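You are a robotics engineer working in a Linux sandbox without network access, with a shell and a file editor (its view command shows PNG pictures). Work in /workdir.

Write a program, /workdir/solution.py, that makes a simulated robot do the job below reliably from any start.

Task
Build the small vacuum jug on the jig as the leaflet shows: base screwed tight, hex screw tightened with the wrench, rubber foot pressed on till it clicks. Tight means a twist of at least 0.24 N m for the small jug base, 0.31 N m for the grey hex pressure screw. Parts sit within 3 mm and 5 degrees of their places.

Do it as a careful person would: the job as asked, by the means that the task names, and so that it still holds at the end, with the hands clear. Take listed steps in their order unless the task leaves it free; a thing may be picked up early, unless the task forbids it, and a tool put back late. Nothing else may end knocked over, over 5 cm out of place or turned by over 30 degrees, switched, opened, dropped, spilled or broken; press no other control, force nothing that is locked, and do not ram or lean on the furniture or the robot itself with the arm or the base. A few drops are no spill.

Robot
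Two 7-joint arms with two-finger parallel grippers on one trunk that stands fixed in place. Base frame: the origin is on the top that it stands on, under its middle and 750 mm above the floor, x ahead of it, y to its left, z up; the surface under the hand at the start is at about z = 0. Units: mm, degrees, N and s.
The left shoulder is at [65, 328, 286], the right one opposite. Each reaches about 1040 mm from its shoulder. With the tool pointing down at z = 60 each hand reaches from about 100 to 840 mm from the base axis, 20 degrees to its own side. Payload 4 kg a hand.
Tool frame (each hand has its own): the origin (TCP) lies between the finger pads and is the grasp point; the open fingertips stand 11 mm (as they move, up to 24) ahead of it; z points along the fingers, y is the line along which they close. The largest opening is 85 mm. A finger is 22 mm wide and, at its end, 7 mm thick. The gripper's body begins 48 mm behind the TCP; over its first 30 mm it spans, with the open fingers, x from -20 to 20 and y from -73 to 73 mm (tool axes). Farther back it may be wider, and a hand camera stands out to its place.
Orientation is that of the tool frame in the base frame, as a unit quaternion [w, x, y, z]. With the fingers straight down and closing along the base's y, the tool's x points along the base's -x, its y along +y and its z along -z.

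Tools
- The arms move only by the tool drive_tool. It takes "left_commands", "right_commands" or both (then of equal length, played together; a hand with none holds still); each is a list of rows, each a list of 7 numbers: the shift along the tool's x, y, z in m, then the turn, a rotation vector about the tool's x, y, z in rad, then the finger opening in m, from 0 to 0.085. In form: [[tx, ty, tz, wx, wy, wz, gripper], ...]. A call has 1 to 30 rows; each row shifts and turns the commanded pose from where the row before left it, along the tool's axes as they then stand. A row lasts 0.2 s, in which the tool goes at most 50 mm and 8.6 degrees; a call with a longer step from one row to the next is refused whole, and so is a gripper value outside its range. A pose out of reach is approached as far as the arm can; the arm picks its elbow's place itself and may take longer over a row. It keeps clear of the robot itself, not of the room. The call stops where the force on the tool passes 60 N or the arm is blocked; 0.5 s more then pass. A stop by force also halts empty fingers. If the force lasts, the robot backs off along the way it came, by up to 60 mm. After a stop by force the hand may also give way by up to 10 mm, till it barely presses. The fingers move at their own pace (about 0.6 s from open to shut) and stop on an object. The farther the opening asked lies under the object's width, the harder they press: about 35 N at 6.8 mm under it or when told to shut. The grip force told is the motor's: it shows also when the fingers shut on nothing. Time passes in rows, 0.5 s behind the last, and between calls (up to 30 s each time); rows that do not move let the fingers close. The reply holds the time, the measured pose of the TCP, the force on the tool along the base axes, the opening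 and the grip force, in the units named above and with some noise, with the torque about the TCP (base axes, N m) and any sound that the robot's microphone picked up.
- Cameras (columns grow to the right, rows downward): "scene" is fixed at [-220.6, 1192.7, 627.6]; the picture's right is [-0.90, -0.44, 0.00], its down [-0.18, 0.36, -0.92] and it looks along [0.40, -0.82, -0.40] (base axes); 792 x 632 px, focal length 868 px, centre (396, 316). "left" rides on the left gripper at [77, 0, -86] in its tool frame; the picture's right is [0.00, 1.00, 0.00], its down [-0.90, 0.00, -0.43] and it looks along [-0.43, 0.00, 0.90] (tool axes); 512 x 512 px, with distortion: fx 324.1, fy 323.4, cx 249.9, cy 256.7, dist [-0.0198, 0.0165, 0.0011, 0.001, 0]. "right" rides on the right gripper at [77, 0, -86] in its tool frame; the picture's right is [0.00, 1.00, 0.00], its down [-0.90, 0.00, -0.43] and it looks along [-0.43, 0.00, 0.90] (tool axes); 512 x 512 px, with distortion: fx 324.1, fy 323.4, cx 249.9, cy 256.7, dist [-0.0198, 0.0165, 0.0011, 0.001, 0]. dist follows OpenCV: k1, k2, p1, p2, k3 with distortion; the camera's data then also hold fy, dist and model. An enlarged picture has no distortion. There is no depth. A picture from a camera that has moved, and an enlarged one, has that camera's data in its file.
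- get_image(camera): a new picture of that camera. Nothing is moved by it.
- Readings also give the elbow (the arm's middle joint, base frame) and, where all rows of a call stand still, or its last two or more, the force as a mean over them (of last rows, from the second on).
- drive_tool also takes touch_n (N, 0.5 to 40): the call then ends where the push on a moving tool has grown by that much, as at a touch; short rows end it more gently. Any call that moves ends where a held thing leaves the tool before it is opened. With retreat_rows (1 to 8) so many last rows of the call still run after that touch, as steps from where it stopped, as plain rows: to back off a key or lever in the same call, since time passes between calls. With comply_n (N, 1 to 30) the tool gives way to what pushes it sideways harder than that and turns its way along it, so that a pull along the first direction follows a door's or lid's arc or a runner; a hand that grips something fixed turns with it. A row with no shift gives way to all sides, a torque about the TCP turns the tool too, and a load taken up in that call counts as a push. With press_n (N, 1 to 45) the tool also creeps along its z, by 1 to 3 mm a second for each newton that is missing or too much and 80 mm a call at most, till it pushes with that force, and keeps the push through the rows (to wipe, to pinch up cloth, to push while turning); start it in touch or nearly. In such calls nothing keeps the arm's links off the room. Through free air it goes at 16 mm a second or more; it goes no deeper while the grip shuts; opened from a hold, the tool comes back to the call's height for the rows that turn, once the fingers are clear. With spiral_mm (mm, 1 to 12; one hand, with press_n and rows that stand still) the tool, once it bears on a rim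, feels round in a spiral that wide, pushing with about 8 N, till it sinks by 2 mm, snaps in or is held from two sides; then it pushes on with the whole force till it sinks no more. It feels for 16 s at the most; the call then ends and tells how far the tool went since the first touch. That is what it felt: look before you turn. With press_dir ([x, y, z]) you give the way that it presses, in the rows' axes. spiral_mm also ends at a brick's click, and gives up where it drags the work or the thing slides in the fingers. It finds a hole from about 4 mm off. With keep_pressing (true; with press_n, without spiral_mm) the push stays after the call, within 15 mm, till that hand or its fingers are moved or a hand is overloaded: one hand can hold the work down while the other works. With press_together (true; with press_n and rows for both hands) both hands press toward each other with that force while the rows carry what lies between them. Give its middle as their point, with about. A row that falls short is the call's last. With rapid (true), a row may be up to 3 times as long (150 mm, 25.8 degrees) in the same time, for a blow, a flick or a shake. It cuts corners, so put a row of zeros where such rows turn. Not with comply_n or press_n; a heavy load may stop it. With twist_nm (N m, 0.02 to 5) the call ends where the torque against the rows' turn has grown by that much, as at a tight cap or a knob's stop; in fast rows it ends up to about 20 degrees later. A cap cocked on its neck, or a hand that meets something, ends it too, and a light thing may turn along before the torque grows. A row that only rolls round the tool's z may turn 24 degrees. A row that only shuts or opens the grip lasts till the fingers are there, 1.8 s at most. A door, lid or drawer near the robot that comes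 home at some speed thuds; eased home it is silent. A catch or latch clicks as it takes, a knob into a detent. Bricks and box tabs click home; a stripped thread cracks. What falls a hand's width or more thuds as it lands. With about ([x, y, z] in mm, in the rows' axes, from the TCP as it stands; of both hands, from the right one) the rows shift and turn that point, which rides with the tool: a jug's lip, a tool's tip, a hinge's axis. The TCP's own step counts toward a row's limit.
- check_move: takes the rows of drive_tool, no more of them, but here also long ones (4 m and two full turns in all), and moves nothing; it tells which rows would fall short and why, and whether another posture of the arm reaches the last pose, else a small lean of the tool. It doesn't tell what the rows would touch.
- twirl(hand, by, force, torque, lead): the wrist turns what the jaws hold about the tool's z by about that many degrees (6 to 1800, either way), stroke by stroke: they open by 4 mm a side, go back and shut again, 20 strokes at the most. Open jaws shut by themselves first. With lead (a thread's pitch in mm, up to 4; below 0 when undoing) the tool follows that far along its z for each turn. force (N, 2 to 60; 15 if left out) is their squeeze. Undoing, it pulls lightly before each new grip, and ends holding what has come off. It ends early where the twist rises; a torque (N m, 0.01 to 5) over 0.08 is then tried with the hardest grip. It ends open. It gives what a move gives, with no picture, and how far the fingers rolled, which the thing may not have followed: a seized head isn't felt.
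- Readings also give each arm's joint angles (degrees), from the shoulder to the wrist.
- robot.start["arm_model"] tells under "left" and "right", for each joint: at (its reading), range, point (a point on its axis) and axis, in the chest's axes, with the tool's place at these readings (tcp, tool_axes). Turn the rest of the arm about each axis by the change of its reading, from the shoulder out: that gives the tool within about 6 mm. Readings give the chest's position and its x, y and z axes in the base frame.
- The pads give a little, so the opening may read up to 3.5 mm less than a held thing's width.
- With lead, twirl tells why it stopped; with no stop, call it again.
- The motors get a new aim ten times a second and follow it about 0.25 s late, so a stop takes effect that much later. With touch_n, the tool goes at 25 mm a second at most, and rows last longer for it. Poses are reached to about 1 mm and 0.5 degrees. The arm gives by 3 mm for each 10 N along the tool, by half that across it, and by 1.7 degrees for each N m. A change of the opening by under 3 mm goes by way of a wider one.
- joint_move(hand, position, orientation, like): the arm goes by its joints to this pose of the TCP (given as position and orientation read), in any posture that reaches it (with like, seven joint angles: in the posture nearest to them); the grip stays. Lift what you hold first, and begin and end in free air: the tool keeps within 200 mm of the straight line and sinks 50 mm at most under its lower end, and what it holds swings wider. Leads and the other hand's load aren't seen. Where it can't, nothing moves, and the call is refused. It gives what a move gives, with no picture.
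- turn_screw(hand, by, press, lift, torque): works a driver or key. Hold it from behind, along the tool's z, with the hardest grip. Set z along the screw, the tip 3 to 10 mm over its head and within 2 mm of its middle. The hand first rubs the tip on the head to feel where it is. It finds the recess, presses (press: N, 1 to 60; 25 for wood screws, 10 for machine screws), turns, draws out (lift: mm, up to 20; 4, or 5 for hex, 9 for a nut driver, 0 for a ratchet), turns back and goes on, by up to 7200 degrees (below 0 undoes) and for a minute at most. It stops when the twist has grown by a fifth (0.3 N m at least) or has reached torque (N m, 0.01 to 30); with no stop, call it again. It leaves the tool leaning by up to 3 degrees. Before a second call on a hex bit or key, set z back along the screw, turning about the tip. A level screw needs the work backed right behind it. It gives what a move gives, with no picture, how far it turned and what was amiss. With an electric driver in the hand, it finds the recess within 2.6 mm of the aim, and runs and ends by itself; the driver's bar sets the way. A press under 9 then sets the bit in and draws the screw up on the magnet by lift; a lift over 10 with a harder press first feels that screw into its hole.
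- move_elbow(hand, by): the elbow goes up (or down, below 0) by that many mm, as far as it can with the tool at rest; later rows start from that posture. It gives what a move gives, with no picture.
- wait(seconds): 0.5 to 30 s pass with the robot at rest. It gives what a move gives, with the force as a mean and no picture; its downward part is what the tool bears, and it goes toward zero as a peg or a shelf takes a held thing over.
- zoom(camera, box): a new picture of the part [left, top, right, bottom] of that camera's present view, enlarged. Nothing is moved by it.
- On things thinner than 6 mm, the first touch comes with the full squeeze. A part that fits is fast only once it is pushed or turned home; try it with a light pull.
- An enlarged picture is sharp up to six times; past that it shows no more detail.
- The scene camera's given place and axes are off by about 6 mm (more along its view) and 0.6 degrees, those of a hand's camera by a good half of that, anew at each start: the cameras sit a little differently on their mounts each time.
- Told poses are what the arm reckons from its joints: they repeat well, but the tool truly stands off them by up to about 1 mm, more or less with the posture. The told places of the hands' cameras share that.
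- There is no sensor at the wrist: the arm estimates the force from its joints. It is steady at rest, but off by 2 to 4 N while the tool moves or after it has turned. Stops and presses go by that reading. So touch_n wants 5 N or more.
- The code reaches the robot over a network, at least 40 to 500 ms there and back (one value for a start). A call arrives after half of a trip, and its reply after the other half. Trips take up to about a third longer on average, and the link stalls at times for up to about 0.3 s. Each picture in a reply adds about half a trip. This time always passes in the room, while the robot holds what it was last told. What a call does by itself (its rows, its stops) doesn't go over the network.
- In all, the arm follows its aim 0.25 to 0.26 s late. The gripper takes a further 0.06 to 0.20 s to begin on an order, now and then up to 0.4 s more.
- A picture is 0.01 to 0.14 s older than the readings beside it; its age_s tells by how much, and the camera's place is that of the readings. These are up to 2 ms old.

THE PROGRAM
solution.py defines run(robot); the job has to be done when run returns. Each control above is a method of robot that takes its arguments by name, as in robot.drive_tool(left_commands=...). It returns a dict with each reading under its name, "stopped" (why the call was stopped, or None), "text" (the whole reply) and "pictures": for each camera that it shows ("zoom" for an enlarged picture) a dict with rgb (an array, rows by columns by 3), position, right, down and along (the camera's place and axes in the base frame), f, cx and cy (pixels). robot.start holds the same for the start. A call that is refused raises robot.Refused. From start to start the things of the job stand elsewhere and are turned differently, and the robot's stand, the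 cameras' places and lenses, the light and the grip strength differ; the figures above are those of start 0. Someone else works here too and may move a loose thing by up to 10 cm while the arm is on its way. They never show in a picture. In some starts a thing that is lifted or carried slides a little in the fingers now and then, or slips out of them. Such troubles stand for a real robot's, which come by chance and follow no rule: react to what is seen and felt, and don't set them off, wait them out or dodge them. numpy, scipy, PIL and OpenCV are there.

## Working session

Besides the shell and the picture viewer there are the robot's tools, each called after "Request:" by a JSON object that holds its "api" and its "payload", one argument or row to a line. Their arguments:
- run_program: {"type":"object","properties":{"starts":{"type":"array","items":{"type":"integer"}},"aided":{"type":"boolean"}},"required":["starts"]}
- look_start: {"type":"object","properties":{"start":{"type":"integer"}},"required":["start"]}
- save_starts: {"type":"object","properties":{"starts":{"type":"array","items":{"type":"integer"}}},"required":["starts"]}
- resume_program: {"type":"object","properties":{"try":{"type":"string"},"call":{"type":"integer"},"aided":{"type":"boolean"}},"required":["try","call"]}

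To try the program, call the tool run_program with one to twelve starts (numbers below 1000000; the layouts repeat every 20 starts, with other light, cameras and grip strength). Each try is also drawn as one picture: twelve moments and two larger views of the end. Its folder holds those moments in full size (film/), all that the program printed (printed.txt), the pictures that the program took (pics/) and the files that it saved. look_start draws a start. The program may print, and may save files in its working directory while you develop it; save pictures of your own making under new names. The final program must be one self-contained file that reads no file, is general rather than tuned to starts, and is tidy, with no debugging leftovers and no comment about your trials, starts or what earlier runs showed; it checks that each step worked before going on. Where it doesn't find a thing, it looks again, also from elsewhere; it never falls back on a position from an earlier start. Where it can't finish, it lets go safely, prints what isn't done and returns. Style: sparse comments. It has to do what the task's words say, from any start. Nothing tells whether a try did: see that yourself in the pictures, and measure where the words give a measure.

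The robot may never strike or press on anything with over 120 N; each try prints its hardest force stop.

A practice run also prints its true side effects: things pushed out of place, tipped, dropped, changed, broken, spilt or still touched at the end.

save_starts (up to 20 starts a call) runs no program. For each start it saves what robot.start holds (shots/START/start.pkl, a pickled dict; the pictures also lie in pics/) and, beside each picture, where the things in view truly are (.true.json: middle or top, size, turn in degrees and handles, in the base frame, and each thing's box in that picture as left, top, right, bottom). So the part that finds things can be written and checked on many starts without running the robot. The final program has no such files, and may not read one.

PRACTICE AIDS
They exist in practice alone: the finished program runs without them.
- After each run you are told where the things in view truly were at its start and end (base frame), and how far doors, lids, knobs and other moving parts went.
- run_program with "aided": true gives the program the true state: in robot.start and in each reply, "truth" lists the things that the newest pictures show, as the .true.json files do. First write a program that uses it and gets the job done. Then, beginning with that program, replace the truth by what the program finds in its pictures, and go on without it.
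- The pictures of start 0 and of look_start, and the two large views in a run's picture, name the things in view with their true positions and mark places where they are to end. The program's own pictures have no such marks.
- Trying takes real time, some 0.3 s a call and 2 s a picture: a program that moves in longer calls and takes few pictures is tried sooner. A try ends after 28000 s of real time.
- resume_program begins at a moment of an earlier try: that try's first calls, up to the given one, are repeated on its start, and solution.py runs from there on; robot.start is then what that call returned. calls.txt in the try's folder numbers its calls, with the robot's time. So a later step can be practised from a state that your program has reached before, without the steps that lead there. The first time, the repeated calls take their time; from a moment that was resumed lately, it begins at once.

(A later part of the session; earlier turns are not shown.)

```bash
cd /workdir && cat dev/shim.py dev/h.py dev/show.py mk.sh last.sh mont.py; ls runs
```

```text
# ---- dev shim
import pickle as _pk, json as _js, traceback as _tb, time as _tm
np.set_printoptions(suppress=True,precision=1,linewidth=200,floatmode='fixed')
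_N={'small jug shell':'shell','small seal ring':'ring','small glass liner':'liner','red rubber cushion':'cushion','small jug base':'base','grey hex pressure screw':'screw','grey rubber foot':'foot','bench socket wrench':'wrench'}
class _G: T={};T0={};log=[];zooms=0;recs=[];calls=0;t=0;depth=0;job=None;last=None;notes=[]
def _log(*a): _G.log.append(f"[{_G.calls} {_G.t:.0f}s] "+' '*_G.depth+' '.join(str(x) for x in a))
def _true(n):
    t=_G.T.get(n)
    return f"T{n[:3]}{[int(c) for c in t['centre']]} y{t['yaw']:.0f} t{t['tilt']} z{t['foot_top_z'][0]:.0f}" if t else ''
def _p(T): return f"{origin(T)} y{yaw_of(T):.1f}"
class _Robot:
    def __init__(s,r): s.r=r;s.start=r.start;s.Refused=r.Refused;s.see(r.start)
    def see(s,rep):
        if 'truth' in rep:
            for t in (rep['truth']['things'] if isinstance(rep['truth'],dict) else rep['truth']):
                _G.T[_N.get(t['name'],t['name'])]=t;_G.T0.setdefault(t['name'],t)
        _G.t=rep.get('time',_G.t)
    def __getattr__(s,n):
        def f(**k):
            _G.calls+=1
            rep=getattr(s.r,n)(**k);s.see(rep);_G.zooms+=n=='zoom'
            known=('position','orientation','wrist_force','moment','opening','grip_force','joint angles','elbow','chest','time:','joints allow','mean force')
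            if n!='zoom':
                _G.last=rep
                ex=[l.split('; the commanded')[0][:200].replace('the force on the tool changed by as much as was asked','touch').replace('the torque grew by the amount asked','twist').replace('stopped in row ','r').replace(' (left hand)','').replace(' (right hand)','') for l in rep['text'].split('\n') if not any(q in l.split(':')[0]+':' for q in known)]
                if ex and _G.job:
                    h=_G.job.arm.side;_log('!',ex,rep[h+'_position'],'F',rep[h+'_wrist_force'],'Mz',rep[h+'_moment'][2],'op',rep[h+'_opening'])
            return rep
        return f
def _wrap(cls,name,after=None):
    f=getattr(cls,name)
    def g(s,*a,**k):
        _G.depth+=1
        try: r=f(s,*a,**k)
        except Trouble as e: _G.depth-=1;_log('EXC',name,a[:1] if a and isinstance(a[0],str) else '',repr(e));raise
        _G.depth-=1
        if after: after(s,r,*a,**k)
        return r
    setattr(cls,name,g)
def _rec(kind,s,n,before,after): _G.recs.append(dict(kind=kind,name=n,zoom=_G.zooms-1,mount=s.arm.mount,opening=s.arm.opening,side=s.arm.side,tool=s.arm.tool,before=before,after=after,true=_G.T.get(n)))
_em=edge_match
def edge_match(*a):
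    r=_em(*a);_G.fit=r;return r
_sight=Job.sight
def _s(s,n,*a,**k):
    b=s.things[n].copy();r=_sight(s,n,*a,**k);_rec('sight',s,n,b,_G.fit);_log('sight',n,r,f'{_G.fit[1]:.2f}',_p(_G.fit[0]),'d',step_between(b,_G.fit[0])[[0,1,2,5]],_true(n),'z#',_G.zooms-1);return r
Job.sight=_s
_cg=Job.check_grip
def _c(s,*a,**k):
    n=s.held;b=s.arm.tool@s.grip;_G.fits=[];r=_cg(s,*a,**k);_rec('hand',s,n,b,(s.arm.tool@s.grip,_G.fit[1]));R=turn(z=-yaw_of(s.arm.tool))[:3,:3]
    f=lambda p:np.r_[R@step_between(b,p)[:3],(R@step_between(b,p)[3:])[1:]]
    _log('inhand',n,_p(b),*[f'{q[1]:.2f}{f(q[0])}' for q in _G.fits],'used',f(s.arm.tool@s.grip)[2:3],_true(n),'z#',_G.zooms-1);return r
_ft=fit;_G.fits=[]
def fit(*a):
    r=_ft(*a);_G.fits.append(r);return r
Job.check_grip=_c
_wrap(Job,'measure_jig',lambda s,r,a,*b:_log('jig',a.side,_p(a.jig),a.mount.round(2).tolist()))
_wrap(Job,'spot',lambda s,r,n,*a:_log('spot',n,_p(s.things[n]) if n in s.things else None,[round(float(c[0]),2) for c in _G.cand[:3]],_true(n)))
_wrap(Job,'plan',lambda s,r,n,*a:_log('plan',n,f'{r[0]:.1f}',r[1].side,'pick',r[1].polar(s.things[n]@inv(r[2])),'place',r[1].polar(r[3]@inv(r[2]))))
_wrap(Job,'pick',lambda s,r,n,*a,**k:_log('picked',n,'op',s.arm.opening,'gf',_G.last[s.arm.side+'_grip_force'],np.array(s.arm.joints).round().astype(int)))
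_wrap(Job,'lower',lambda s,r,t,*a,**k:_log('lowered',s.held,r,origin(s.arm.tool@s.grip)-origin(t),_true(s.held)))
_wrap(Job,'stroke',lambda s,r,n,*a,**k:_log('stroke',n,np.round(r,2).tolist(),_true(n),_true('screw') if n=='wrench' else ''))
_wrap(Job,'feel_top',lambda s,r,n,*a:_log('top',n,round(r,1),_true(n)))
_wrap(Job,'search',lambda s,r,n,*a:_G.notes.append('search '+n))
for _n in ('reach','close_on','drive'): _wrap(Arm,_n)
_cd=candidates
def candidates(*a):
    _G.cand=_cd(*a);return _G.cand
_ji=Job.__init__
def _init(s,r): _ji(s,r);_G.job=s
Job.__init__=_init
_run=run
def run(robot):
    t0=_tm.process_time()
    try: _run(_Robot(robot))
    except Exception: _log(_tb.format_exc());print(_tb.format_exc()[-400:])
    open('log.txt','w').write('\n'.join(_G.log)+'\n');_pk.dump(_G.recs,open('recs.pkl','wb'))
    if _G.T0:_js.dump(_G.T0,open('truth.json','w'))
    _js.dump([a.mount.tolist() for a in _G.job.arms],open('mounts.json','w'))
    print('cpu',round(_tm.process_time()-t0),_G.notes)
import sys,glob,time,os;sys.path.insert(0,'/workdir/dev');sys.path.insert(0,'/workdir')
from util import load,truths,SH
from mont import mont
import json,pickle
exec(''.join(open(f).read() for f in sorted(glob.glob('/workdir/src/*.py'))))
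np.set_printoptions(suppress=True,precision=2,linewidth=170)
CAM=shift(77,0,-86);CAM[:3,:3]=np.array([[0,1,0],[-.9025,0,-.4307],[-.4307,0,.9025]]).T
def view(f,mount=np.zeros(6),opening=85):
    p=load(f);T=shift(*p['position']);T[:3,:3]=np.c_[p['right'],p['down'],p['along']]
    return View(p,mount,T@inv(CAM),opening)
def draw(v,name=None,pose=None,img=None,col=(0,255,255)):
    if img is None: img=(np.power(v.rgb[:,:,::-1]/255.,.6)*255*(0.75+0.25*v.clear[...,None])).astype(np.uint8).copy()
    if name:
        for u in v.outline(SHAPES[name] if isinstance(name,str) else name,pose)[1]: cv2.circle(img,tuple(int(round(k*16)) for k in u),8,col,-1,cv2.LINE_AA,4)
    return img
def tpose(n,t):
    if n=='liner' and t[3]: return shift(t[0],t[1])@turn(z=-86)@LYING
    return shift(t[0],t[1],34 if n=='ring' else 0)@turn(z=t[2]+(90 if n=='shell' else 0))
def survey(d):
    M=np.array(json.load(open(d+'/mounts.json')))
    return [view(f,M[i//4]) for i,f in enumerate(sorted(glob.glob(d+'/pics/*zoom.png'))[:8])]
def recs(d):
    fs=sorted(glob.glob(d+'/pics/*zoom.png'),key=lambda f:int(os.path.basename(f).split('_')[0]));R=pickle.load(open(d+'/recs.pkl','rb'))
    for r in R:r['file']=fs[r['zoom']];r['dir']=d
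    return R
def rview(r): return View(load(r['file']),r['mount'],r['tool'],r['opening'])
def rdraw(r,pose=None):
    v=rview(r);im=draw(v,r['name'],r['after'][0] if pose is None else pose);cv2.putText(im,f"{r['dir'].split('start')[-1]} {r['kind']} {r['zoom']} {r['after'][1]:.2f}",(40,24),0,.8,(255,255,255),2);return im
exec(open('/workdir/dev/h.py').read())
R=[r for d in sorted(glob.glob(sys.argv[1])) for r in recs(d) if eval(sys.argv[2],{},r)]
mont([rdraw(r) for r in R[:40]],'v/a.png',int(sys.argv[3]),int(sys.argv[4]));print(len(R))
#!/bin/bash
cd /workdir; cat src/*.py > solution.py; [ "$1" = final ] || cat dev/shim.py >> solution.py; python3 -m pyflakes solution.py 2>/dev/null | grep -v redefinition; python3 -c "import solution"; wc -l solution.py
#!/bin/bash
ls -d /workdir/runs/*/ | sort | tail -${1:-1}
import sys,cv2,numpy as np
def mont(files,out,cols,w=None):
    ims=[cv2.imread(f) if isinstance(f,str) else f for f in files]
    if w: ims=[cv2.resize(i,(w,int(i.shape[0]*w/i.shape[1])),interpolation=cv2.INTER_AREA if w<i.shape[1] else cv2.INTER_CUBIC) for i in ims]
    H=max(i.shape[0] for i in ims);W=max(i.shape[1] for i in ims)
    rows=(len(ims)+cols-1)//cols
    M=np.zeros((rows*H,cols*W,3),np.uint8)
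    for k,i in enumerate(ims):
        r,c=divmod(k,cols);M[r*H:r*H+i.shape[0],c*W:c*W+i.shape[1]]=i
        t=files[k][-28:] if isinstance(files[k],str) else str(k)
        cv2.putText(M,t,(c*W+3,r*H+14),0,0.45,(0,255,255),1)
    cv2.imwrite(out,M)
if __name__=='__main__':
    mont(sys.argv[4:],sys.argv[1],int(sys.argv[2]),int(sys.argv[3]))
002_start0
003_start1
005_start1
006_start1
007_start1
008_start1
009_start1
010_start1
011_start1
012_start1
013_start1
014_start1
015_start1
016_start0
016_start18
017_start13
017_start17
017_start19
017_start2
017_start20
017_start3
017_start4
017_start5
017_start6
017_start7
017_start8
017_start9
018_start2
018_start9
019_start20
019_start22
019_start23
019_start24
019_start29
019_start37
```

```bash
cd /workdir && grep -v '^\S* \S* *!' runs/019_start22/log.txt | cut -c1-220 | head -90
```

```text
[23 50s] spot jig [330.2  40.9   0.0] y0.5 [0.16, 0.02, 0.01] 
[32 76s] jig right [326.7  40.9   0.0] y0.0 [-3.68, 0.13, -6.49, -0.41, -0.29, -0.19]
[46 109s] jig left [325.1  40.1   0.0] y0.0 [1.41, 4.33, -4.23, 0.05, 0.1, 0.14]
[46 109s] spot cushion [484.5 421.6   0.0] y0.0 [0.33, 0.33, 0.01] Tcus[487, 422, 7] y-5 t0 z0
[46 109s] spot base [ 307.6 -104.7    0.0] y0.0 [0.26, 0.02, 0.01] Tbas[307, -104, 38] y-171 t0 z0
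[46 109s] spot shell [247.4 140.9   0.0] y-247.0 [0.15, 0.01, 0.0] Tshe[235, 137, 53] y23 t0 z0
[46 109s] spot foot [ 143.7 -251.0    0.0] y0.0 [0.4, 0.02, 0.02] Tfoo[142, -252, 11] y-100 t0 z0
[46 109s] spot screw [394.0 -66.8   0.0] y3.4 [0.5, 0.09, 0.08] Tscr[393, -67, 11] y4 t0 z0
[46 109s] spot ring [384.8 385.0  34.0] y0.0 [0.22, 0.07, 0.03] Trin[385, 386, 37] y-90 t0 z34
[46 109s] spot wrench [ 408.7 -262.3    0.0] y-250.5 [0.21, 0.17, 0.05] Twre[407, -263, 36] y-70 t0 z0
[46 109s] spot liner [273.2 329.0   0.0] y0.0 [0.19, 0.06, 0.04] Tlin[273, 329, 66] y13 t0 z0
[46 109s]  plan shell 1.0 left pick [-45.3 266.2  94.8  58.2   0.0] place [-47.6 392.8 104.8 -52.4   0.0]
[48 136s]  sight shell True 0.28 [246.3 141.8   0.0] y-247.7 d [-1.1  1.0  0.0 -0.7] Tshe[235, 137, 53] y23 t0 z0 z# 16
[52 143s] picked shell op 70.5 gf 30.2 [ 37  15  -9 134   4  32 -62]
[55 148s] inhand shell [325.9  40.8 153.7] y0.0 0.29[-0.9  0.7  0.0  0.0  2.0] 0.29[-1.1  0.6  0.3 -0.0  1.8] used [0.0] Tshe[326, 53, 207] y-89 t0 z154 z# 17
[59 159s] lowered shell True [-0.6  0.1  0.2] Tshe[325, 53, 63] y-91 t1 z9
[64 164s] sight shell True 0.22 [324.3  40.6  10.0] y-1.2 d [-0.9  0.5  0.0 -1.2] Tshe[325, 52, 63] y-91 t0 z10 z# 18
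[64 164s]  plan ring 0.2 left pick [  9.6 329.4  52.8  35.4   0.0] place [-47.6 392.8 139.3  -7.4   0.0]
[67 171s]  sight ring True 0.22 [385.2 387.4  34.0] y0.0 d [0.4 2.3 0.0 0.0] Trin[385, 386, 37] y-90 t0 z34 z# 19
[71 177s] picked ring op 41.5 gf 33.1 [  0  26  13 127 -13  28 -21]
[75 183s] inhand ring [325.6  39.8 158.3] y-100.0 0.31[0.0 0.0 0.0 0.0 0.0] 0.43[ 2.2 -0.1 -2.6  0.0  0.0] used [-2.6] Trin[325, 41, 161] y170 t1 z158 z# 20
[81 191s] sight ring False 0.12 [323.9  39.6  23.0] y-100.0 d [-1.2 -0.5  0.0  0.0] Trin[325, 40, 26] y149 t0 z23 z# 21
[83 194s] sight ring False 0.11 [323.7  40.3  23.0] y-100.0 d [-1.4  0.1  0.0  0.0] Trin[325, 40, 26] y149 t0 z23 z# 22
[85 198s] sight ring False 0.12 [326.2  39.8  23.0] y-100.0 d [ 1.0 -0.3  0.0  0.0] Trin[325, 40, 26] y149 t0 z23 z# 23
[85 198s]  plan liner 3.2 left pick [ -0.2 268.5 111.2   0.2  10.0] place [-51.4 440.5 140.2 -28.5  10.0]
[88 204s]  sight liner True 0.27 [273.2 329.3   0.0] y0.0 d [-0.1  0.3  0.0  0.0] Tlin[273, 329, 66] y13 t0 z0 z# 24
[92 211s] picked liner op 56.8 gf 37.3 [  2  12   3 134  -1  44   1]
[95 216s] inhand liner [324.8  40.0 153.9] y-80.2 0.15[ 0.1 -0.0  0.0  0.0  0.0] 0.24[-0.4  0.0  2.5  0.0  0.0] used [2.5] Tlin[325, 40, 220] y-67 t0 z154 z# 25
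[127 259s] lowered liner False [1.0 0.4 7.6] Tlin[325, 41, 100] y-67 t1 z33
[130 262s] inhand liner [324.5  40.3 153.6] y-79.7 0.21[-0.4 -0.0  0.0  0.0  0.0] 0.23[-0.9  0.0  0.5  0.0  0.0] used [0.0] Tlin[325, 40, 217] y-66 t0 z151 z# 26
[162 304s] lowered liner False [-1.3 -0.1  7.9] Tlin[324, 40, 100] y-67 t0 z34
[165 306s] inhand liner [325.5  39.7 154.3] y-79.7 0.18[-0.1 -0.1  0.0  0.0  0.0] 0.20[-0.3 -0.1  0.4  0.0  0.0] used [-0.0] Tlin[326, 40, 218] y-66 t2 z151 z# 27
[190 340s] lowered liner True [0.6 0.1 2.5] Tlin[326, 41, 95] y-67 t0 z29
[195 346s] sight liner True 0.24 [325.2  41.9  29.0] y-80.3 d [0.1 1.8 0.0 0.0] Tlin[326, 41, 95] y-67 t0 z29 z# 28
[195 346s]  plan cushion 0.1 left pick [ 12.2 434.3  23.8   2.8   0.0] place [-47.6 392.8 175.8   2.6   0.0]
[199 353s]  sight cushion True 0.24 [486.1 422.2   0.0] y0.0 d [1.5 0.7 0.0 0.0] Tcus[487, 422, 7] y-5 t0 z0 z# 29
[203 358s] picked cushion op 42.9 gf 33.6 [ -8  39   6 108  -7  34   4]
[207 365s] inhand cushion [325.5  40.6 190.2] y-60.1 0.22[-1.1  0.2  0.0  0.0  0.0] 0.28[-0.2 -1.0 -0.9  0.0  0.0] used [-0.9] Tcus[326, 41, 198] y-65 t0 z190 z# 30
[210 370s] lowered cushion True [ 0.5  0.7 -1.0] Tcus[325, 40, 160] y-65 t0 z152
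[215 376s] sight cushion True 0.19 [325.2  40.8 152.0] y-60.2 d [0.0 0.7 0.0 0.0] Tcus[325, 40, 160] y-65 t0 z152 z# 31
[215 376s]  plan base 0.4 right pick [ 42.3 334.8  75.4   2.7   0.0] place [ 54.3 456.9 187.4  -9.2   0.0]
[219 387s]  sight base True 0.26 [ 308.3 -103.5    0.0] y0.0 d [0.6 1.2 0.0 0.0] Tbas[307, -104, 38] y-171 t0 z0 z# 32
[223 393s] picked base op 51.6 gf 35.0 [ 20  27 -29 124  22  34 -20]
[226 396s] inhand base [283.5  -2.0 196.9] y0.0 0.23[-1.1 -0.1  0.0  0.0  0.0] 0.23[-0.0  0.1 -0.9  0.0  0.0] used [0.0] Tbas[282, -3, 234] y-171 t0 z196 z# 33
[227 396s] sight shell True 0.27 [326.8  41.2  10.0] y-0.7 d [2.5 0.5 0.0 0.5] Tshe[325, 52, 63] y-91 t0 z10 z# 34
[231 406s] lowered base True [0.4 0.6 0.2] Tbas[325, 40, 150] y-171 t0 z112
[236 410s] sight base True 0.24 [326.2  40.9 112.0] y-0.0 d [-0.6 -0.0  0.0  0.0] Tbas[325, 40, 150] y-171 t0 z112 z# 35
[247 432s] stroke base [240.35, 0.02] Tbas[324, 41, 148] y-52 t0 z110 
[259 456s] stroke base [240.35, 0.02] Tbas[324, 41, 146] y68 t0 z108 
[271 480s] stroke base [239.01, 0.44] Tbas[324, 41, 144] y-167 t0 z106 
[275 486s] top base 181.5 Tbas[324, 41, 144] y-167 t0 z106
[275 486s]  plan screw 0.4 right pick [ 38.2 425.2  35.8  25.2   0.0] place [ 54.3 456.9 206.8   5.8   0.0]
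[278 493s]  sight screw True 0.34 [394.0 -65.1   0.0] y4.0 d [-0.0  1.7  0.0  0.6] Tscr[393, -67, 11] y4 t0 z0 z# 36
[282 498s] picked screw op 26.7 gf 33.9 [  1  54 -61 108  59  56 -26]
[285 502s] inhand screw [306.5   5.7 211.7] y0.1 0.28[-0.8  0.3  0.0 -0.0 -0.1] 0.45[ 3.5  0.6 -4.9 -0.0 -0.9] used [-4.9] Tscr[305, 4, 222] y0 t0 z211 z# 37
[286 502s] sight base True 0.26 [325.2  41.6 106.0] y0.3 d [-1.0  0.7  0.0  0.0] Tbas[324, 41, 144] y-167 t0 z106 z# 38
[289 507s] lowered screw True [ 0.5 -0.2 -3.1] Tscr[326, 43, 184] y1 t0 z173
[294 512s] sight screw True 0.34 [326.7  42.5 171.0] y1.1 d [-0.1  1.6  0.0  0.9] Tscr[325, 41, 182] y1 t0 z171 z# 39
[304 530s] stroke screw [187.19, -0.05] Tscr[325, 41, 181] y174 t0 z170 
[304 530s]  plan wrench 1.4 right pick [ 11.0 355.2  54.4 -81.5   0.0] place [ 54.3 456.9 229.9  -0.4   0.0]
[308 536s]  sight wrench True 0.25 [ 407.7 -262.7    0.0] y-250.5 d [-0.9 -0.4  0.0  0.0] Twre[407, -263, 36] y-70 t0 z0 z# 40
[312 542s] picked wrench op 36.0 gf 35.0 [ -11   32  -29  121   27   34 -108]
[315 548s] inhand wrench [346.5 -16.0 220.9] y-126.4 0.32[-1.4 -0.1  0.0  0.0  0.3] 0.33[-1.1  0.0 -0.5  0.0  0.4] used [0.0] Twre[346, -16, 257] y54 t0 z221 z# 41
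[316 548s] sight screw True 0.18 [326.4  42.3 170.0] y-185.7 d [-0.3 -0.2  0.0  0.3] Tscr[325, 41, 181] y174 t0 z170 z# 42
[319 556s] lowered wrench True [0.2 0.4 0.1] Twre[325, 42, 212] y54 t0 z176
[324 561s] sight wrench True 0.28 [326.9  42.7 175.5] y-125.8 d [ 0.1  1.7  0.0 -0.2] Twre[325, 41, 211] y54 t0 z176 z# 43
[334 578s] stroke wrench [120.16, 0.01] Twre[325, 41, 211] y-66 t0 z175 Tscr[325, 41, 180] y55 t0 z169
[345 598s] stroke wrench [179.49, 0.07] Twre[325, 41, 211] y115 t0 z175 Tscr[325, 41, 179] y-124 t0 z168
[356 620s] stroke wrench [180.19, -0.02] Twre[325, 41, 211] y-65 t0 z175 Tscr[325, 41, 178] y56 t0 z167
[376 650s] stroke wrench [180.32, 0.56] Twre[324, 40, 211] y142 t0 z176 Tscr[324, 40, 178] y-97 t0 z167
[376 650s]  plan wrench 1.7 right pick [ 54.4 458.4 229.9  59.7   0.0] place [ 11.0 354.2  54.4 -81.4   0.0]
[379 657s]  sight wrench False 0.09 [325.6  41.5 175.5] y-62.8 d [-1.3 -1.2  0.0  3.2] Twre[324, 40, 211] y142 t0 z176 z# 44
[385 665s]   spot wrench [ 519.6 -104.4    0.0] y-208.5 [0.05, 0.04, 0.04] Twre[324, 40, 211] y142 t0 z176
[385 665s]  plan wrench 21.5 right pick [ 17.3 582.7  56.8 -45.8  20.0] place [ -5.4 386.3  56.8 -65.1  20.0]
[388 673s]  sight wrench False 0.02 [523.7 -96.9   0.0] y-208.3 d [4.0 7.5 0.0 0.3] Twre[324, 40, 211] y142 t0 z176 z# 48
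[395 681s]   spot wrench None [0.02, 0.02, 0.01] Twre[324, 40, 211] y142 t0 z176
[416 725s]   spot wrench [ 577.9 -447.7    0.0] y84.4 [0.06, 0.06, 0.03] Twre[324, 40, 211] y142 t0 z176
[416 725s]  plan wrench 16.9 right pick [-18.7 541.0  56.0 -76.9  10.0] place [  2.3 366.7  56.0 -72.8  10.0]
[419 733s]  sight wrench False 0.09 [ 580.8 -437.7    0.0] y84.8 d [ 3.0 10.0  0.0  0.4] Twre[324, 40, 211] y142 t0 z176 z# 60
[426 741s]   spot wrench None [0.03, 0.03, 0.02] Twre[324, 40, 211] y142 t0 z176
[446 778s]   spot wrench [ 586.4 -406.9    0.0] y86.2 [0.06, 0.05, 0.03] Twre[324, 40, 211] y142 t0 z176
[446 778s]  plan wrench 38.7 right pick [-14.2 539.2  56.0 -79.6  10.0] place [  2.3 366.7  56.0 -72.8  10.0]
[448 784s]  sight wrench True 0.16 [ 584.4 -406.1    0.0] y86.2 d [-2.0  0.8  0.0  0.0] Twre[324, 40, 211] y142 t0 z176 z# 72
[450 788s]  EXC reach  Trouble('the right hand did not get where it was sent')
[450 788s]  plan wrench 32.7 right pick [ -8.3 529.9  54.4  94.4   0.0] place [ 11.0 354.2  54.4 -81.4   0.0]
[454 797s]  sight wrench False 0.10 [ 583.3 -404.5    0.0] y87.4 d [-1.1  1.6  0.0  1.2] Twre[324, 40, 211] y142 t0 z176 z# 73
[461 808s]   spot wrench None [0.03, 0.03, 0.02] Twre[324, 40, 211] y142 t0 z176
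[480 844s]   spot wrench [ 576.8 -449.3    0.0] y84.0 [0.06, 0.05, 0.0] Twre[324, 40, 211] y142 t0 z176
[480 844s]  plan wrench 16.4 right pick [-18.9 540.1  56.0 -77.1  10.0] place [  2.3 366.7  56.0 -72.8  10.0]
[482 850s]  sight wrench False 0.10 [ 579.2 -444.7    0.0] y85.5 d [2.4 4.7 0.0 1.5] Twre[324, 40, 211] y142 t0 z176 z# 85
```

```bash
cd /workdir && for s in 24 29; do grep -n 'liner' runs/019_start$s/log.txt | cut -c1-240 | head -12; done; python3 dev/show.py 'runs/019_start2[23]' "name=='wrench'" 6 300
```

```text
11:[45 104s] spot liner [ 364.4 -167.8    0.0] y0.0 [0.16, 0.05, 0.03] Tlin[366, -169, 66] y-135 t0 z0
31:[98 226s]  plan liner 0.1 right pick [ 28.0 344.9 109.5   2.0   0.0] place [ 56.3 385.4 138.6  -6.4   0.0]
32:[102 237s]  sight liner True 0.27 [ 364.0 -167.8    0.0] y0.0 d [-0.5  0.0  0.0  0.0] Tlin[366, -169, 66] y-135 t0 z0 z# 24
33:[106 244s] picked liner op 57.0 gf 35.5 [  8  23 -26 119  14  41 -12]
34:[109 247s] inhand liner [274.2  -8.0 153.4] y19.9 0.16[-0.4 -1.1  0.0  0.0  0.0] 0.28[-1.1 -1.4  3.4  0.0  0.0] used [3.4] Tlin[275, -7, 220] y-115 t0 z154 z# 25
45:[141 288s] lowered liner False [ 0.9 -0.7  8.7] Tlin[276, -11, 100] y-115 t0 z34
46:[144 290s] inhand liner [273.7  -8.7 153.7] y19.9 0.27[-0.1 -0.1  0.0  0.0  0.0] 0.29[-0.0  0.0 -0.4  0.0  0.0] used [0.0] Tlin[275, -10, 216] y-115 t0 z150 z# 26
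57:[176 330s] lowered liner False [-1.6 -1.8  8.5] Tlin[274, -12, 100] y-114 t1 z34
58:[179 333s] inhand liner [274.3  -9.7 154.4] y19.9 0.21[-0.8 -0.1  0.0  0.0  0.0] 0.22[-1.0 -0.1  0.2  0.0  0.0] used [0.0] Tlin[276, -10, 217] y-115 t2 z150 z# 27
69:[211 374s] lowered liner False [-1.1  0.1  8.2] Tlin[274, -10, 100] y-114 t1 z34
78:    self.put_on("liner")
82:<run_path>.Trouble: the liner does not go into its place
11:[48 105s] spot liner [271.8 273.4   0.0] y0.0 [0.23, 0.03, 0.03] Tlin[271, 273, 66] y143 t0 z0
25:[84 183s]  plan liner 3.0 left pick [-15.0 274.5 111.2  -0.0  10.0] place [-49.0 378.1 140.2  -5.9  10.0]
26:[87 188s]  sight liner True 0.28 [272.4 273.2   0.0] y0.0 d [ 0.6 -0.2  0.0  0.0] Tlin[271, 273, 66] y143 t0 z0 z# 23
27:[91 195s] picked liner op 56.4 gf 28.1 [ -4  15 -23 132   7  45  -9]
28:[94 199s] inhand liner [276.1  89.2 154.2] y-40.0 0.25[ 0.2 -0.9  0.0  0.0  0.0] 0.29[-0.1 -0.9  3.7  0.0  0.0] used [3.7] Tlin[275, 91, 220] y103 t0 z154 z# 24
39:[126 238s] lowered liner False [-1.1 -0.2  9.1] Tlin[274, 90, 100] y102 t1 z34
40:[129 241s] inhand liner [277.2  89.8 153.7] y-39.9 0.23[-0.1  0.2  0.0  0.0  0.0] 0.25[-0.3  0.2 -0.7  0.0  0.0] used [0.0] Tlin[276, 90, 216] y102 t1 z149 z# 25
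51:[161 280s] lowered liner False [0.2 1.8 9.0] Tlin[275, 92, 100] y102 t1 z33
52:[164 282s] inhand liner [276.4  89.7 153.0] y-39.6 0.26[-0.7 -0.3  0.0  0.0  0.0] 0.26[-0.7 -0.3 -0.0  0.0  0.0] used [0.0] Tlin[276, 90, 215] y102 t2 z149 z# 26
63:[196 322s] lowered liner False [-0.0  1.6  9.3] Tlin[274, 92, 100] y101 t1 z34
72:    self.put_on("liner")
76:<run_path>.Trouble: the liner does not go into its place
22
```

```bash
cd /workdir && sed -n 28,70p runs/019_start22/log.txt | cut -c1-200; echo; sed -n 28,42p runs/019_start29/log.txt | cut -c1-200; grep -n 'stroke wrench' -B6 runs/019_start22/log.txt | tail -12 | cut -c1-200; grep -A8 'stroke wrench' runs/019_start23/log.txt | cut -c1-200 | head -40
```

```text
[92 211s] picked liner op 56.8 gf 37.3 [  2  12   3 134  -1  44   1]
[95 216s] inhand liner [324.8  40.0 153.9] y-80.2 0.15[ 0.1 -0.0  0.0  0.0  0.0] 0.24[-0.4  0.0  2.5  0.0  0.0] used [2.5] Tlin[325, 40, 220] y-67 t0 z154 z# 25
[99 226s]   ! ['r11: touch'] [325.5, 38.5, 140.4] F [-1.4, 2.0, 0.6] Mz -0.09 op 56.8
[102 230s]   ! ['r6: touch'] [325.6, 38.4, 140.4] F [-1.1, -1.6, -1.9] Mz -0.38 op 56.8
[105 233s]   ! ['r5: touch'] [325.2, 37.2, 140.4] F [-0.2, 2.9, -1.2] Mz 0.05 op 56.8
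[108 237s]   ! ['r5: touch'] [325.9, 37.6, 140.4] F [0.6, 0.6, 1.7] Mz 0.14 op 56.8
[111 240s]   ! ['r5: touch'] [324.4, 38.2, 140.4] F [-0.7, -2.2, 1.5] Mz 0.08 op 56.8
[114 244s]   ! ['r5: touch'] [326.4, 38.5, 140.3] F [-0.4, 0.8, -1.3] Mz 0.0 op 56.8
[117 248s]   ! ['r5: touch'] [326.2, 39.3, 140.2] F [-3.3, -2.7, 1.1] Mz 0.16 op 56.8
[120 251s]   ! ['r5: touch'] [326.5, 38.1, 140.2] F [-3.2, 0.8, 0.0] Mz 0.24 op 56.8
[123 254s]   ! ['r5: touch'] [326.3, 38.4, 140.4] F [-1.8, -1.9, 0.2] Mz 0.18 op 56.8
[126 258s]   ! ['r6: touch'] [325.0, 38.3, 140.5] F [-3.2, 0.6, -1.3] Mz -0.05 op 56.8
[127 259s] lowered liner False [1.0 0.4 7.6] Tlin[325, 41, 100] y-67 t1 z33
[130 262s] inhand liner [324.5  40.3 153.6] y-79.7 0.21[-0.4 -0.0  0.0  0.0  0.0] 0.23[-0.9  0.0  0.5  0.0  0.0] used [0.0] Tlin[325, 40, 217] y-66 t0 z151 z# 26
[134 271s]   ! ['r10: touch'] [325.0, 39.7, 140.3] F [-1.6, -1.1, 0.5] Mz -0.1 op 56.8
[137 275s]   ! ['r5: touch'] [325.6, 37.8, 140.2] F [1.1, -0.3, 1.6] Mz 0.01 op 56.8
[140 278s]   ! ['r5: touch'] [326.4, 38.2, 140.4] F [0.6, 2.0, -0.1] Mz -0.04 op 56.8
[143 282s]   ! ['r5: touch'] [325.4, 39.0, 140.4] F [0.0, 0.8, 1.5] Mz 0.05 op 56.8
[146 285s]   ! ['r4: touch'] [324.5, 38.7, 140.3] F [-0.5, 0.0, 2.9] Mz -0.15 op 56.8
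[149 289s]   ! ['r5: touch'] [325.7, 39.9, 140.4] F [-0.3, 0.6, 0.3] Mz 0.17 op 56.8
[152 292s]   ! ['r5: touch'] [326.3, 39.2, 140.4] F [-1.7, -2.0, 1.2] Mz 0.08 op 56.8
[155 296s]   ! ['r5: touch'] [325.1, 37.6, 140.4] F [-0.2, -1.1, 0.6] Mz -0.01 op 56.8
[158 299s]   ! ['r4: touch'] [324.4, 37.6, 140.5] F [1.7, 0.4, 1.6] Mz 0.23 op 56.8
[161 303s]   ! ['r6: touch'] [324.2, 38.8, 140.4] F [1.4, -0.7, 1.8] Mz -0.05 op 56.8
[162 304s] lowered liner False [-1.3 -0.1  7.9] Tlin[324, 40, 100] y-67 t0 z34
[165 306s] inhand liner [325.5  39.7 154.3] y-79.7 0.18[-0.1 -0.1  0.0  0.0  0.0] 0.20[-0.3 -0.1  0.4  0.0  0.0] used [-0.0] Tlin[326, 40, 218] y-66 t2 z151 z# 27
[169 316s]   ! ['r10: touch'] [325.1, 38.4, 140.4] F [0.5, -0.1, 1.0] Mz -0.05 op 56.8
[172 320s]   ! ['r5: touch'] [325.5, 39.5, 140.2] F [-1.3, 2.1, 0.1] Mz -0.24 op 56.8
[175 323s]   ! ['r6: touch'] [324.4, 38.9, 140.2] F [0.5, 0.2, -0.8] Mz 0.14 op 56.8
[178 326s]   ! ['r4: touch'] [325.7, 38.9, 140.6] F [-0.9, 2.0, 2.2] Mz -0.08 op 56.8
[181 330s]   ! ['r6: touch'] [324.7, 37.6, 140.2] F [2.8, 0.7, -0.7] Mz 0.24 op 56.8
[184 334s]   ! ['r4: touch'] [325.5, 37.2, 140.3] F [0.9, -2.7, -0.2] Mz -0.01 op 56.8
[187 337s]   ! ['r5: touch'] [325.9, 38.1, 140.4] F [-1.7, -1.0, 1.3] Mz 0.09 op 56.8
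[190 340s]   ! ['r5: touch'] [325.9, 39.0, 140.1] F [-1.4, 0.2, -1.6] Mz -0.04 op 56.8
[190 340s] lowered liner True [0.6 0.1 2.5] Tlin[326, 41, 95] y-67 t0 z29
[195 346s] sight liner True 0.24 [325.2  41.9  29.0] y-80.3 d [0.1 1.8 0.0 0.0] Tlin[326, 41, 95] y-67 t0 z29 z# 28
[195 346s]  plan cushion 0.1 left pick [ 12.2 434.3  23.8   2.8   0.0] place [-47.6 392.8 175.8   2.6   0.0]
[199 353s]  sight cushion True 0.24 [486.1 422.2   0.0] y0.0 d [1.5 0.7 0.0 0.0] Tcus[487, 422, 7] y-5 t0 z0 z# 29
[203 358s] picked cushion op 42.9 gf 33.6 [ -8  39   6 108  -7  34   4]
[207 365s] inhand cushion [325.5  40.6 190.2] y-60.1 0.22[-1.1  0.2  0.0  0.0  0.0] 0.28[-0.2 -1.0 -0.9  0.0  0.0] used [-0.9] Tcus[326, 41, 198] y-65 t0 z190 z# 30
[210 370s]   ! ['r11: touch'] [325.0, 40.2, 176.3] F [-1.4, 1.9, 0.3] Mz -0.22 op 42.9
[210 370s] lowered cushion True [ 0.5  0.7 -1.0] Tcus[325, 40, 160] y-65 t0 z152
[215 376s] sight cushion True 0.19 [325.2  40.8 152.0] y-60.2 d [0.0 0.7 0.0 0.0] Tcus[325, 40, 160] y-65 t0 z152 z# 31

[94 199s] inhand liner [276.1  89.2 154.2] y-40.0 0.25[ 0.2 -0.9  0.0  0.0  0.0] 0.29[-0.1 -0.9  3.7  0.0  0.0] used [3.7] Tlin[275, 91, 220] y103 t0 z154 z# 24
[98 208s]   ! ['r10: touch'] [276.2, 88.0, 140.8] F [0.2, -0.6, -0.1] Mz 0.04 op 56.4
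[101 211s]   ! ['r5: touch'] [277.5, 88.2, 140.9] F [-0.2, -1.0, 0.4] Mz 0.01 op 56.4
[104 215s]   ! ['r5: touch'] [277.4, 88.6, 140.7] F [0.5, -0.4, 0.3] Mz 0.03 op 56.4
[107 218s]   ! ['r5: touch'] [276.3, 88.9, 140.9] F [-0.5, 0.2, -0.2] Mz 0.03 op 56.4
[110 221s]   ! ['r5: touch'] [277.0, 87.3, 140.8] F [0.3, 0.1, 1.6] Mz 0.04 op 55.9
[113 224s]   ! ['r4: touch'] [275.8, 87.0, 140.8] F [1.5, 0.4, 0.0] Mz 0.06 op 55.9
[116 228s]   ! ['r5: touch'] [275.5, 88.8, 140.9] F [0.2, 0.0, 0.0] Mz 0.02 op 55.9
[119 231s]   ! ['r5: touch'] [276.7, 87.8, 141.0] F [-0.5, -0.2, 0.5] Mz -0.04 op 55.9
[122 234s]   ! ['r5: touch'] [276.4, 87.5, 140.8] F [-0.7, 0.8, 0.4] Mz 0.05 op 55.9
[125 238s]   ! ['r5: touch'] [275.1, 87.9, 140.8] F [0.6, -0.4, 0.3] Mz 0.0 op 55.9
[126 238s] lowered liner False [-1.1 -0.2  9.1] Tlin[274, 90, 100] y102 t1 z34
[129 241s] inhand liner [277.2  89.8 153.7] y-39.9 0.23[-0.1  0.2  0.0  0.0  0.0] 0.25[-0.3  0.2 -0.7  0.0  0.0] used [0.0] Tlin[276, 90, 216] y102 t1 z149 z# 25
[133 250s]   ! ['r9: touch'] [276.7, 89.0, 140.7] F [-0.2, 0.6, 0.4] Mz 0.14 op 55.9
[136 254s]   ! ['r6: touch'] [276.5, 87.9, 140.9] F [-0.2, 0.7, 0.9] Mz 0.12 op 55.9
94-[312 542s] picked wrench op 36.0 gf 35.0 [ -11   32  -29  121   27   34 -108]
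95-[315 548s] inhand wrench [346.5 -16.0 220.9] y-126.4 0.32[-1.4 -0.1  0.0  0.0  0.3] 0.33[-1.1  0.0 -0.5  0.0  0.4] used [0.0] Twre[346, -16, 257] y54 t0 z221 z# 41
96-[316 548s] sight screw True 0.18 [326.4  42.3 170.0] y-185.7 d [-0.3 -0.2  0.0  0.3] Tscr[325, 41, 181] y174 t0 z170 z# 42
97-[319 556s]   ! ['r16: touch'] [325.4, 41.5, 230.7] F [-1.1, -0.8, -3.2] Mz 0.12 op 36.0
98-[319 556s] lowered wrench True [0.2 0.4 0.1] Twre[325, 42, 212] y54 t0 z176
99-[324 561s] sight wrench True 0.28 [326.9  42.7 175.5] y-125.8 d [ 0.1  1.7  0.0 -0.2] Twre[325, 41, 211] y54 t0 z176 z# 43
100:[334 578s] stroke wrench [120.16, 0.01] Twre[325, 41, 211] y-66 t0 z175 Tscr[325, 41, 180] y55 t0 z169
101:[345 598s] stroke wrench [179.49, 0.07] Twre[325, 41, 211] y115 t0 z175 Tscr[325, 41, 179] y-124 t0 z168
102:[356 620s] stroke wrench [180.19, -0.02] Twre[325, 41, 211] y-65 t0 z175 Tscr[325, 41, 178] y56 t0 z167
103-[362 635s]   ! ['r19: twist'] [326.7, 42.1, 230.8] F [-1.7, -3.0, 0.4] Mz -0.05 op 36.0
104:[376 650s] stroke wrench [180.32, 0.56] Twre[324, 40, 211] y142 t0 z176 Tscr[324, 40, 178] y-97 t0 z167
[263 518s] stroke wrench [120.04, 0.04] Twre[324, -60, 211] y105 t0 z175 Tscr[324, -60, 180] y-13 t0 z169
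[274 540s] stroke wrench [180.5, 0.02] Twre[324, -60, 211] y-75 t0 z175 Tscr[324, -60, 179] y167 t0 z168
[285 561s] stroke wrench [179.59, 0.07] Twre[324, -60, 211] y106 t0 z175 Tscr[324, -60, 178] y-12 t0 z167
[291 576s]   ! ['r13: twist'] [326.4, -58.6, 230.6] F [-0.2, 0.7, 0.4] Mz 0.03 op 36.4
[300 585s]   ! ['r9: twist'] [325.7, -59.2, 229.9] F [-2.8, 0.3, -1.7] Mz -0.06 op 36.9
[307 593s] stroke wrench [147.58, 0.8] Twre[324, -60, 211] y2 t0 z176 Tscr[324, -60, 178] y-117 t0 z167
[307 593s]  plan wrench 2.0 right pick [ 45.6 379.8 229.9 -87.4   0.0] place [  9.8 315.0  54.4  62.2   0.0]
[310 595s]  sight wrench False 0.07 [326.3 -60.0 175.5] y-225.8 d [ 0.7 -1.5  0.0 -4.1] Twre[324, -60, 211] y2 t0 z176 z# 41
[316 603s]   spot wrench None [0.05, 0.04, 0.04] Twre[324, -60, 211] y2 t0 z176
[337 649s]   spot wrench [ 577.1 -555.5    0.0] y85.4 [0.06, 0.05, 0.05] Twre[324, -60, 211] y2 t0 z176
[337 649s]  plan wrench 15.7 right pick [-23.6 564.1  54.4 -71.0   0.0] place [  9.8 315.0  54.4  62.2   0.0]
[339 655s]  sight wrench False 0.08 [ 578.3 -547.7    0.0] y85.4 d [ 1.2  7.9  0.0 -0.1] Twre[324, -60, 211] y2 t0 z176 z# 53
[347 665s]   spot wrench None [0.04, 0.04, 0.03] Twre[324, -60, 211] y2 t0 z176
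[367 702s]   spot wrench [ 576.4 -540.3    0.0] y83.8 [0.06, 0.06, 0.04] Twre[324, -60, 211] y2 t0 z176
```

```bash
cd /workdir && for d in runs/018_* runs/016_*; do echo $d; grep -E 'liner|^\S* \S* *!' $d/log.txt 2>/dev/null | cut -c1-200 | head -14; done; ls runs/019_start22 runs/019_start22/film start0/pics; ls v | head -80
```

```text
runs/018_start2
[44 120s] spot liner [272.5 326.4   0.0] y0.0 [0.14, 0.05, 0.04] Tlin[273, 329, 66] y13 t0 z0
[66 185s]   ! ['stopped in row 20 (left hand): touch'] [323.3, 40.4, 105.8] F [0.5, -0.3, 1.3] Mz 0.01 op 70.8
[83 218s]  plan liner 3.2 left pick [ -0.8 267.8 111.2   0.8  10.0] place [-51.4 439.9 140.2 -28.1  10.0]
[85 223s]  sight liner True 0.26 [273.0 328.8   0.0] y0.0 d [0.5 2.4 0.0 0.0] Tlin[273, 329, 66] y13 t0 z0 z# 24
[89 231s] picked liner op 56.8 gf 41.9 [ 12  12  14 134  -4  44   5]
[93 237s] inhand liner 0.22 [324.7  40.8 153.5] y-79.4 d [ 0.6 -0.9  3.5] [0.0 0.0 0.0] Tlin[326, 41, 220] y-66 t0 z154 z# 25
[97 250s]   ! ['stopped in row 19 (left hand): touch'] [324.7, 39.2, 139.9] F [-1.6, -0.2, -1.1] Mz 0.11 op 56.8
[97 250s] lowered liner [323.8  40.9  29.2] y-79.4 Tlin[325, 41, 95] y-66 t0 z29
[100 254s] sight liner True 0.22 [323.2  42.4  29.0] y-79.4 d [-0.6  1.5  0.0  0.0] Tlin[325, 41, 95] y-66 t0 z29 z# 26
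[113 280s]   ! ['stopped in row 10 (left hand): touch'] [324.9, 40.3, 176.5] F [0.0, 0.1, 0.9] Mz -0.12 op 42.8
[132 320s]   ! ['stopped in row 19 (right hand): touch'] [327.7, 38.4, 192.2] F [-2.9, -0.7, 0.9] Mz 0.13 op 51.7
[135 324s]   ! ['stopped in row 6 (right hand): touch'] [327.9, 38.5, 192.4] F [0.1, -0.4, 0.4] Mz 0.2 op 51.7
[138 329s]   ! ['stopped in row 5 (right hand): touch'] [327.3, 39.7, 192.4] F [-1.1, -0.5, 0.7] Mz 0.03 op 51.7
[141 333s]   ! ['stopped in row 6 (right hand): touch'] [325.8, 39.8, 191.7] F [0.7, -1.0, -1.9] Mz 0.04 op 51.7
runs/018_start9
[45 106s] spot liner [270.2 272.9   0.0] y0.0 [0.22, 0.03, 0.03] Tlin[271, 273, 66] y143 t0 z0
runs/016_start0
runs/016_start18
runs/019_start22:
calls.txt
film
film.png
log.txt
mounts.json
pics
printed.txt
recs.pkl
solution.py
truth.json

runs/019_start22/film:
00_0s.png
01_31s.png
02_84s.png
03_136s.png
04_198s.png
05_249s.png
06_340s.png
07_424s.png
08_586s.png
09_725s.png
10_955s.png
11_1012s.png

start0/pics:
000_left.json
000_left.png
000_right.json
000_right.png
000_scene.json
000_scene.png
a.png
```

View /workdir/v/a.png

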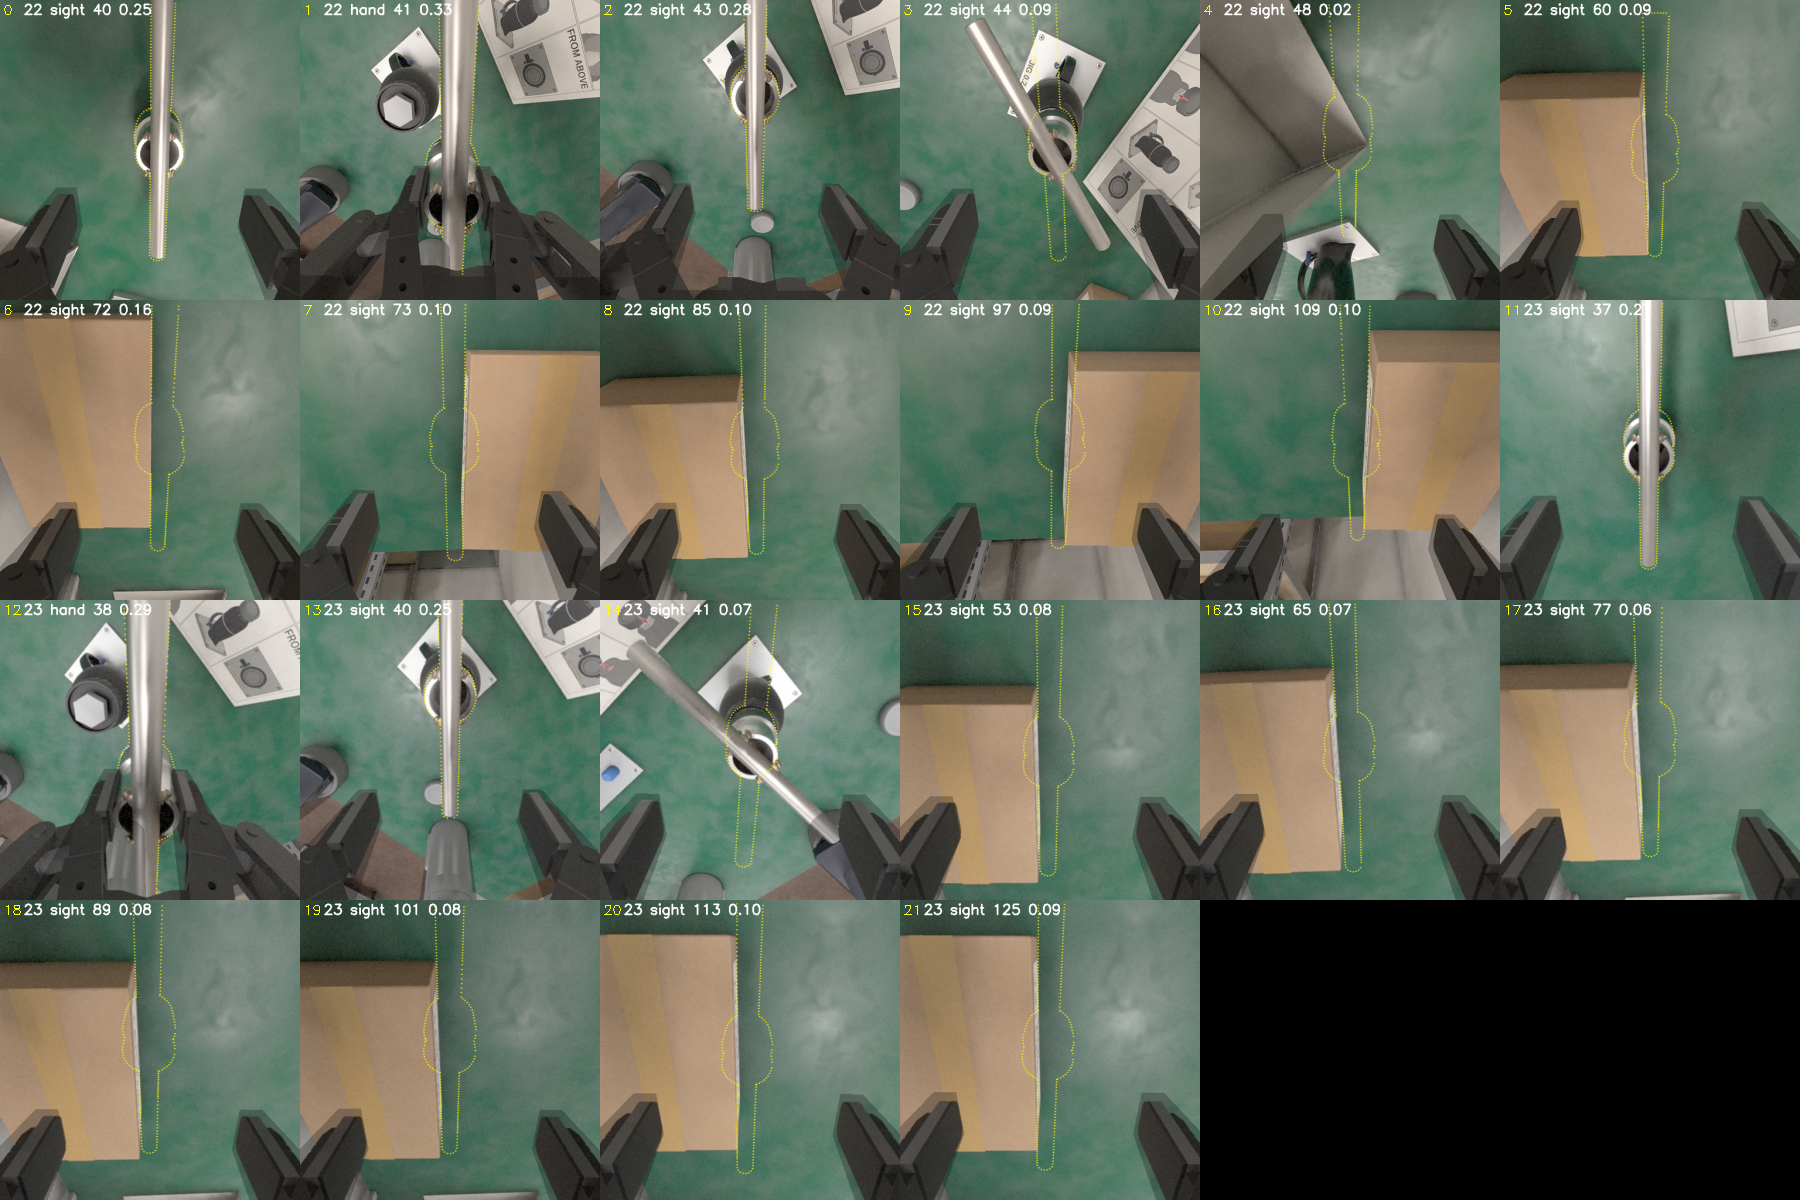

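```bash
cd /workdir && python3 dev/show.py 'runs/019_start2[23]' "kind=='hand' and name!='wrench' and not (name=='liner' and zoom>25)" 4 490
```

```text
12
```

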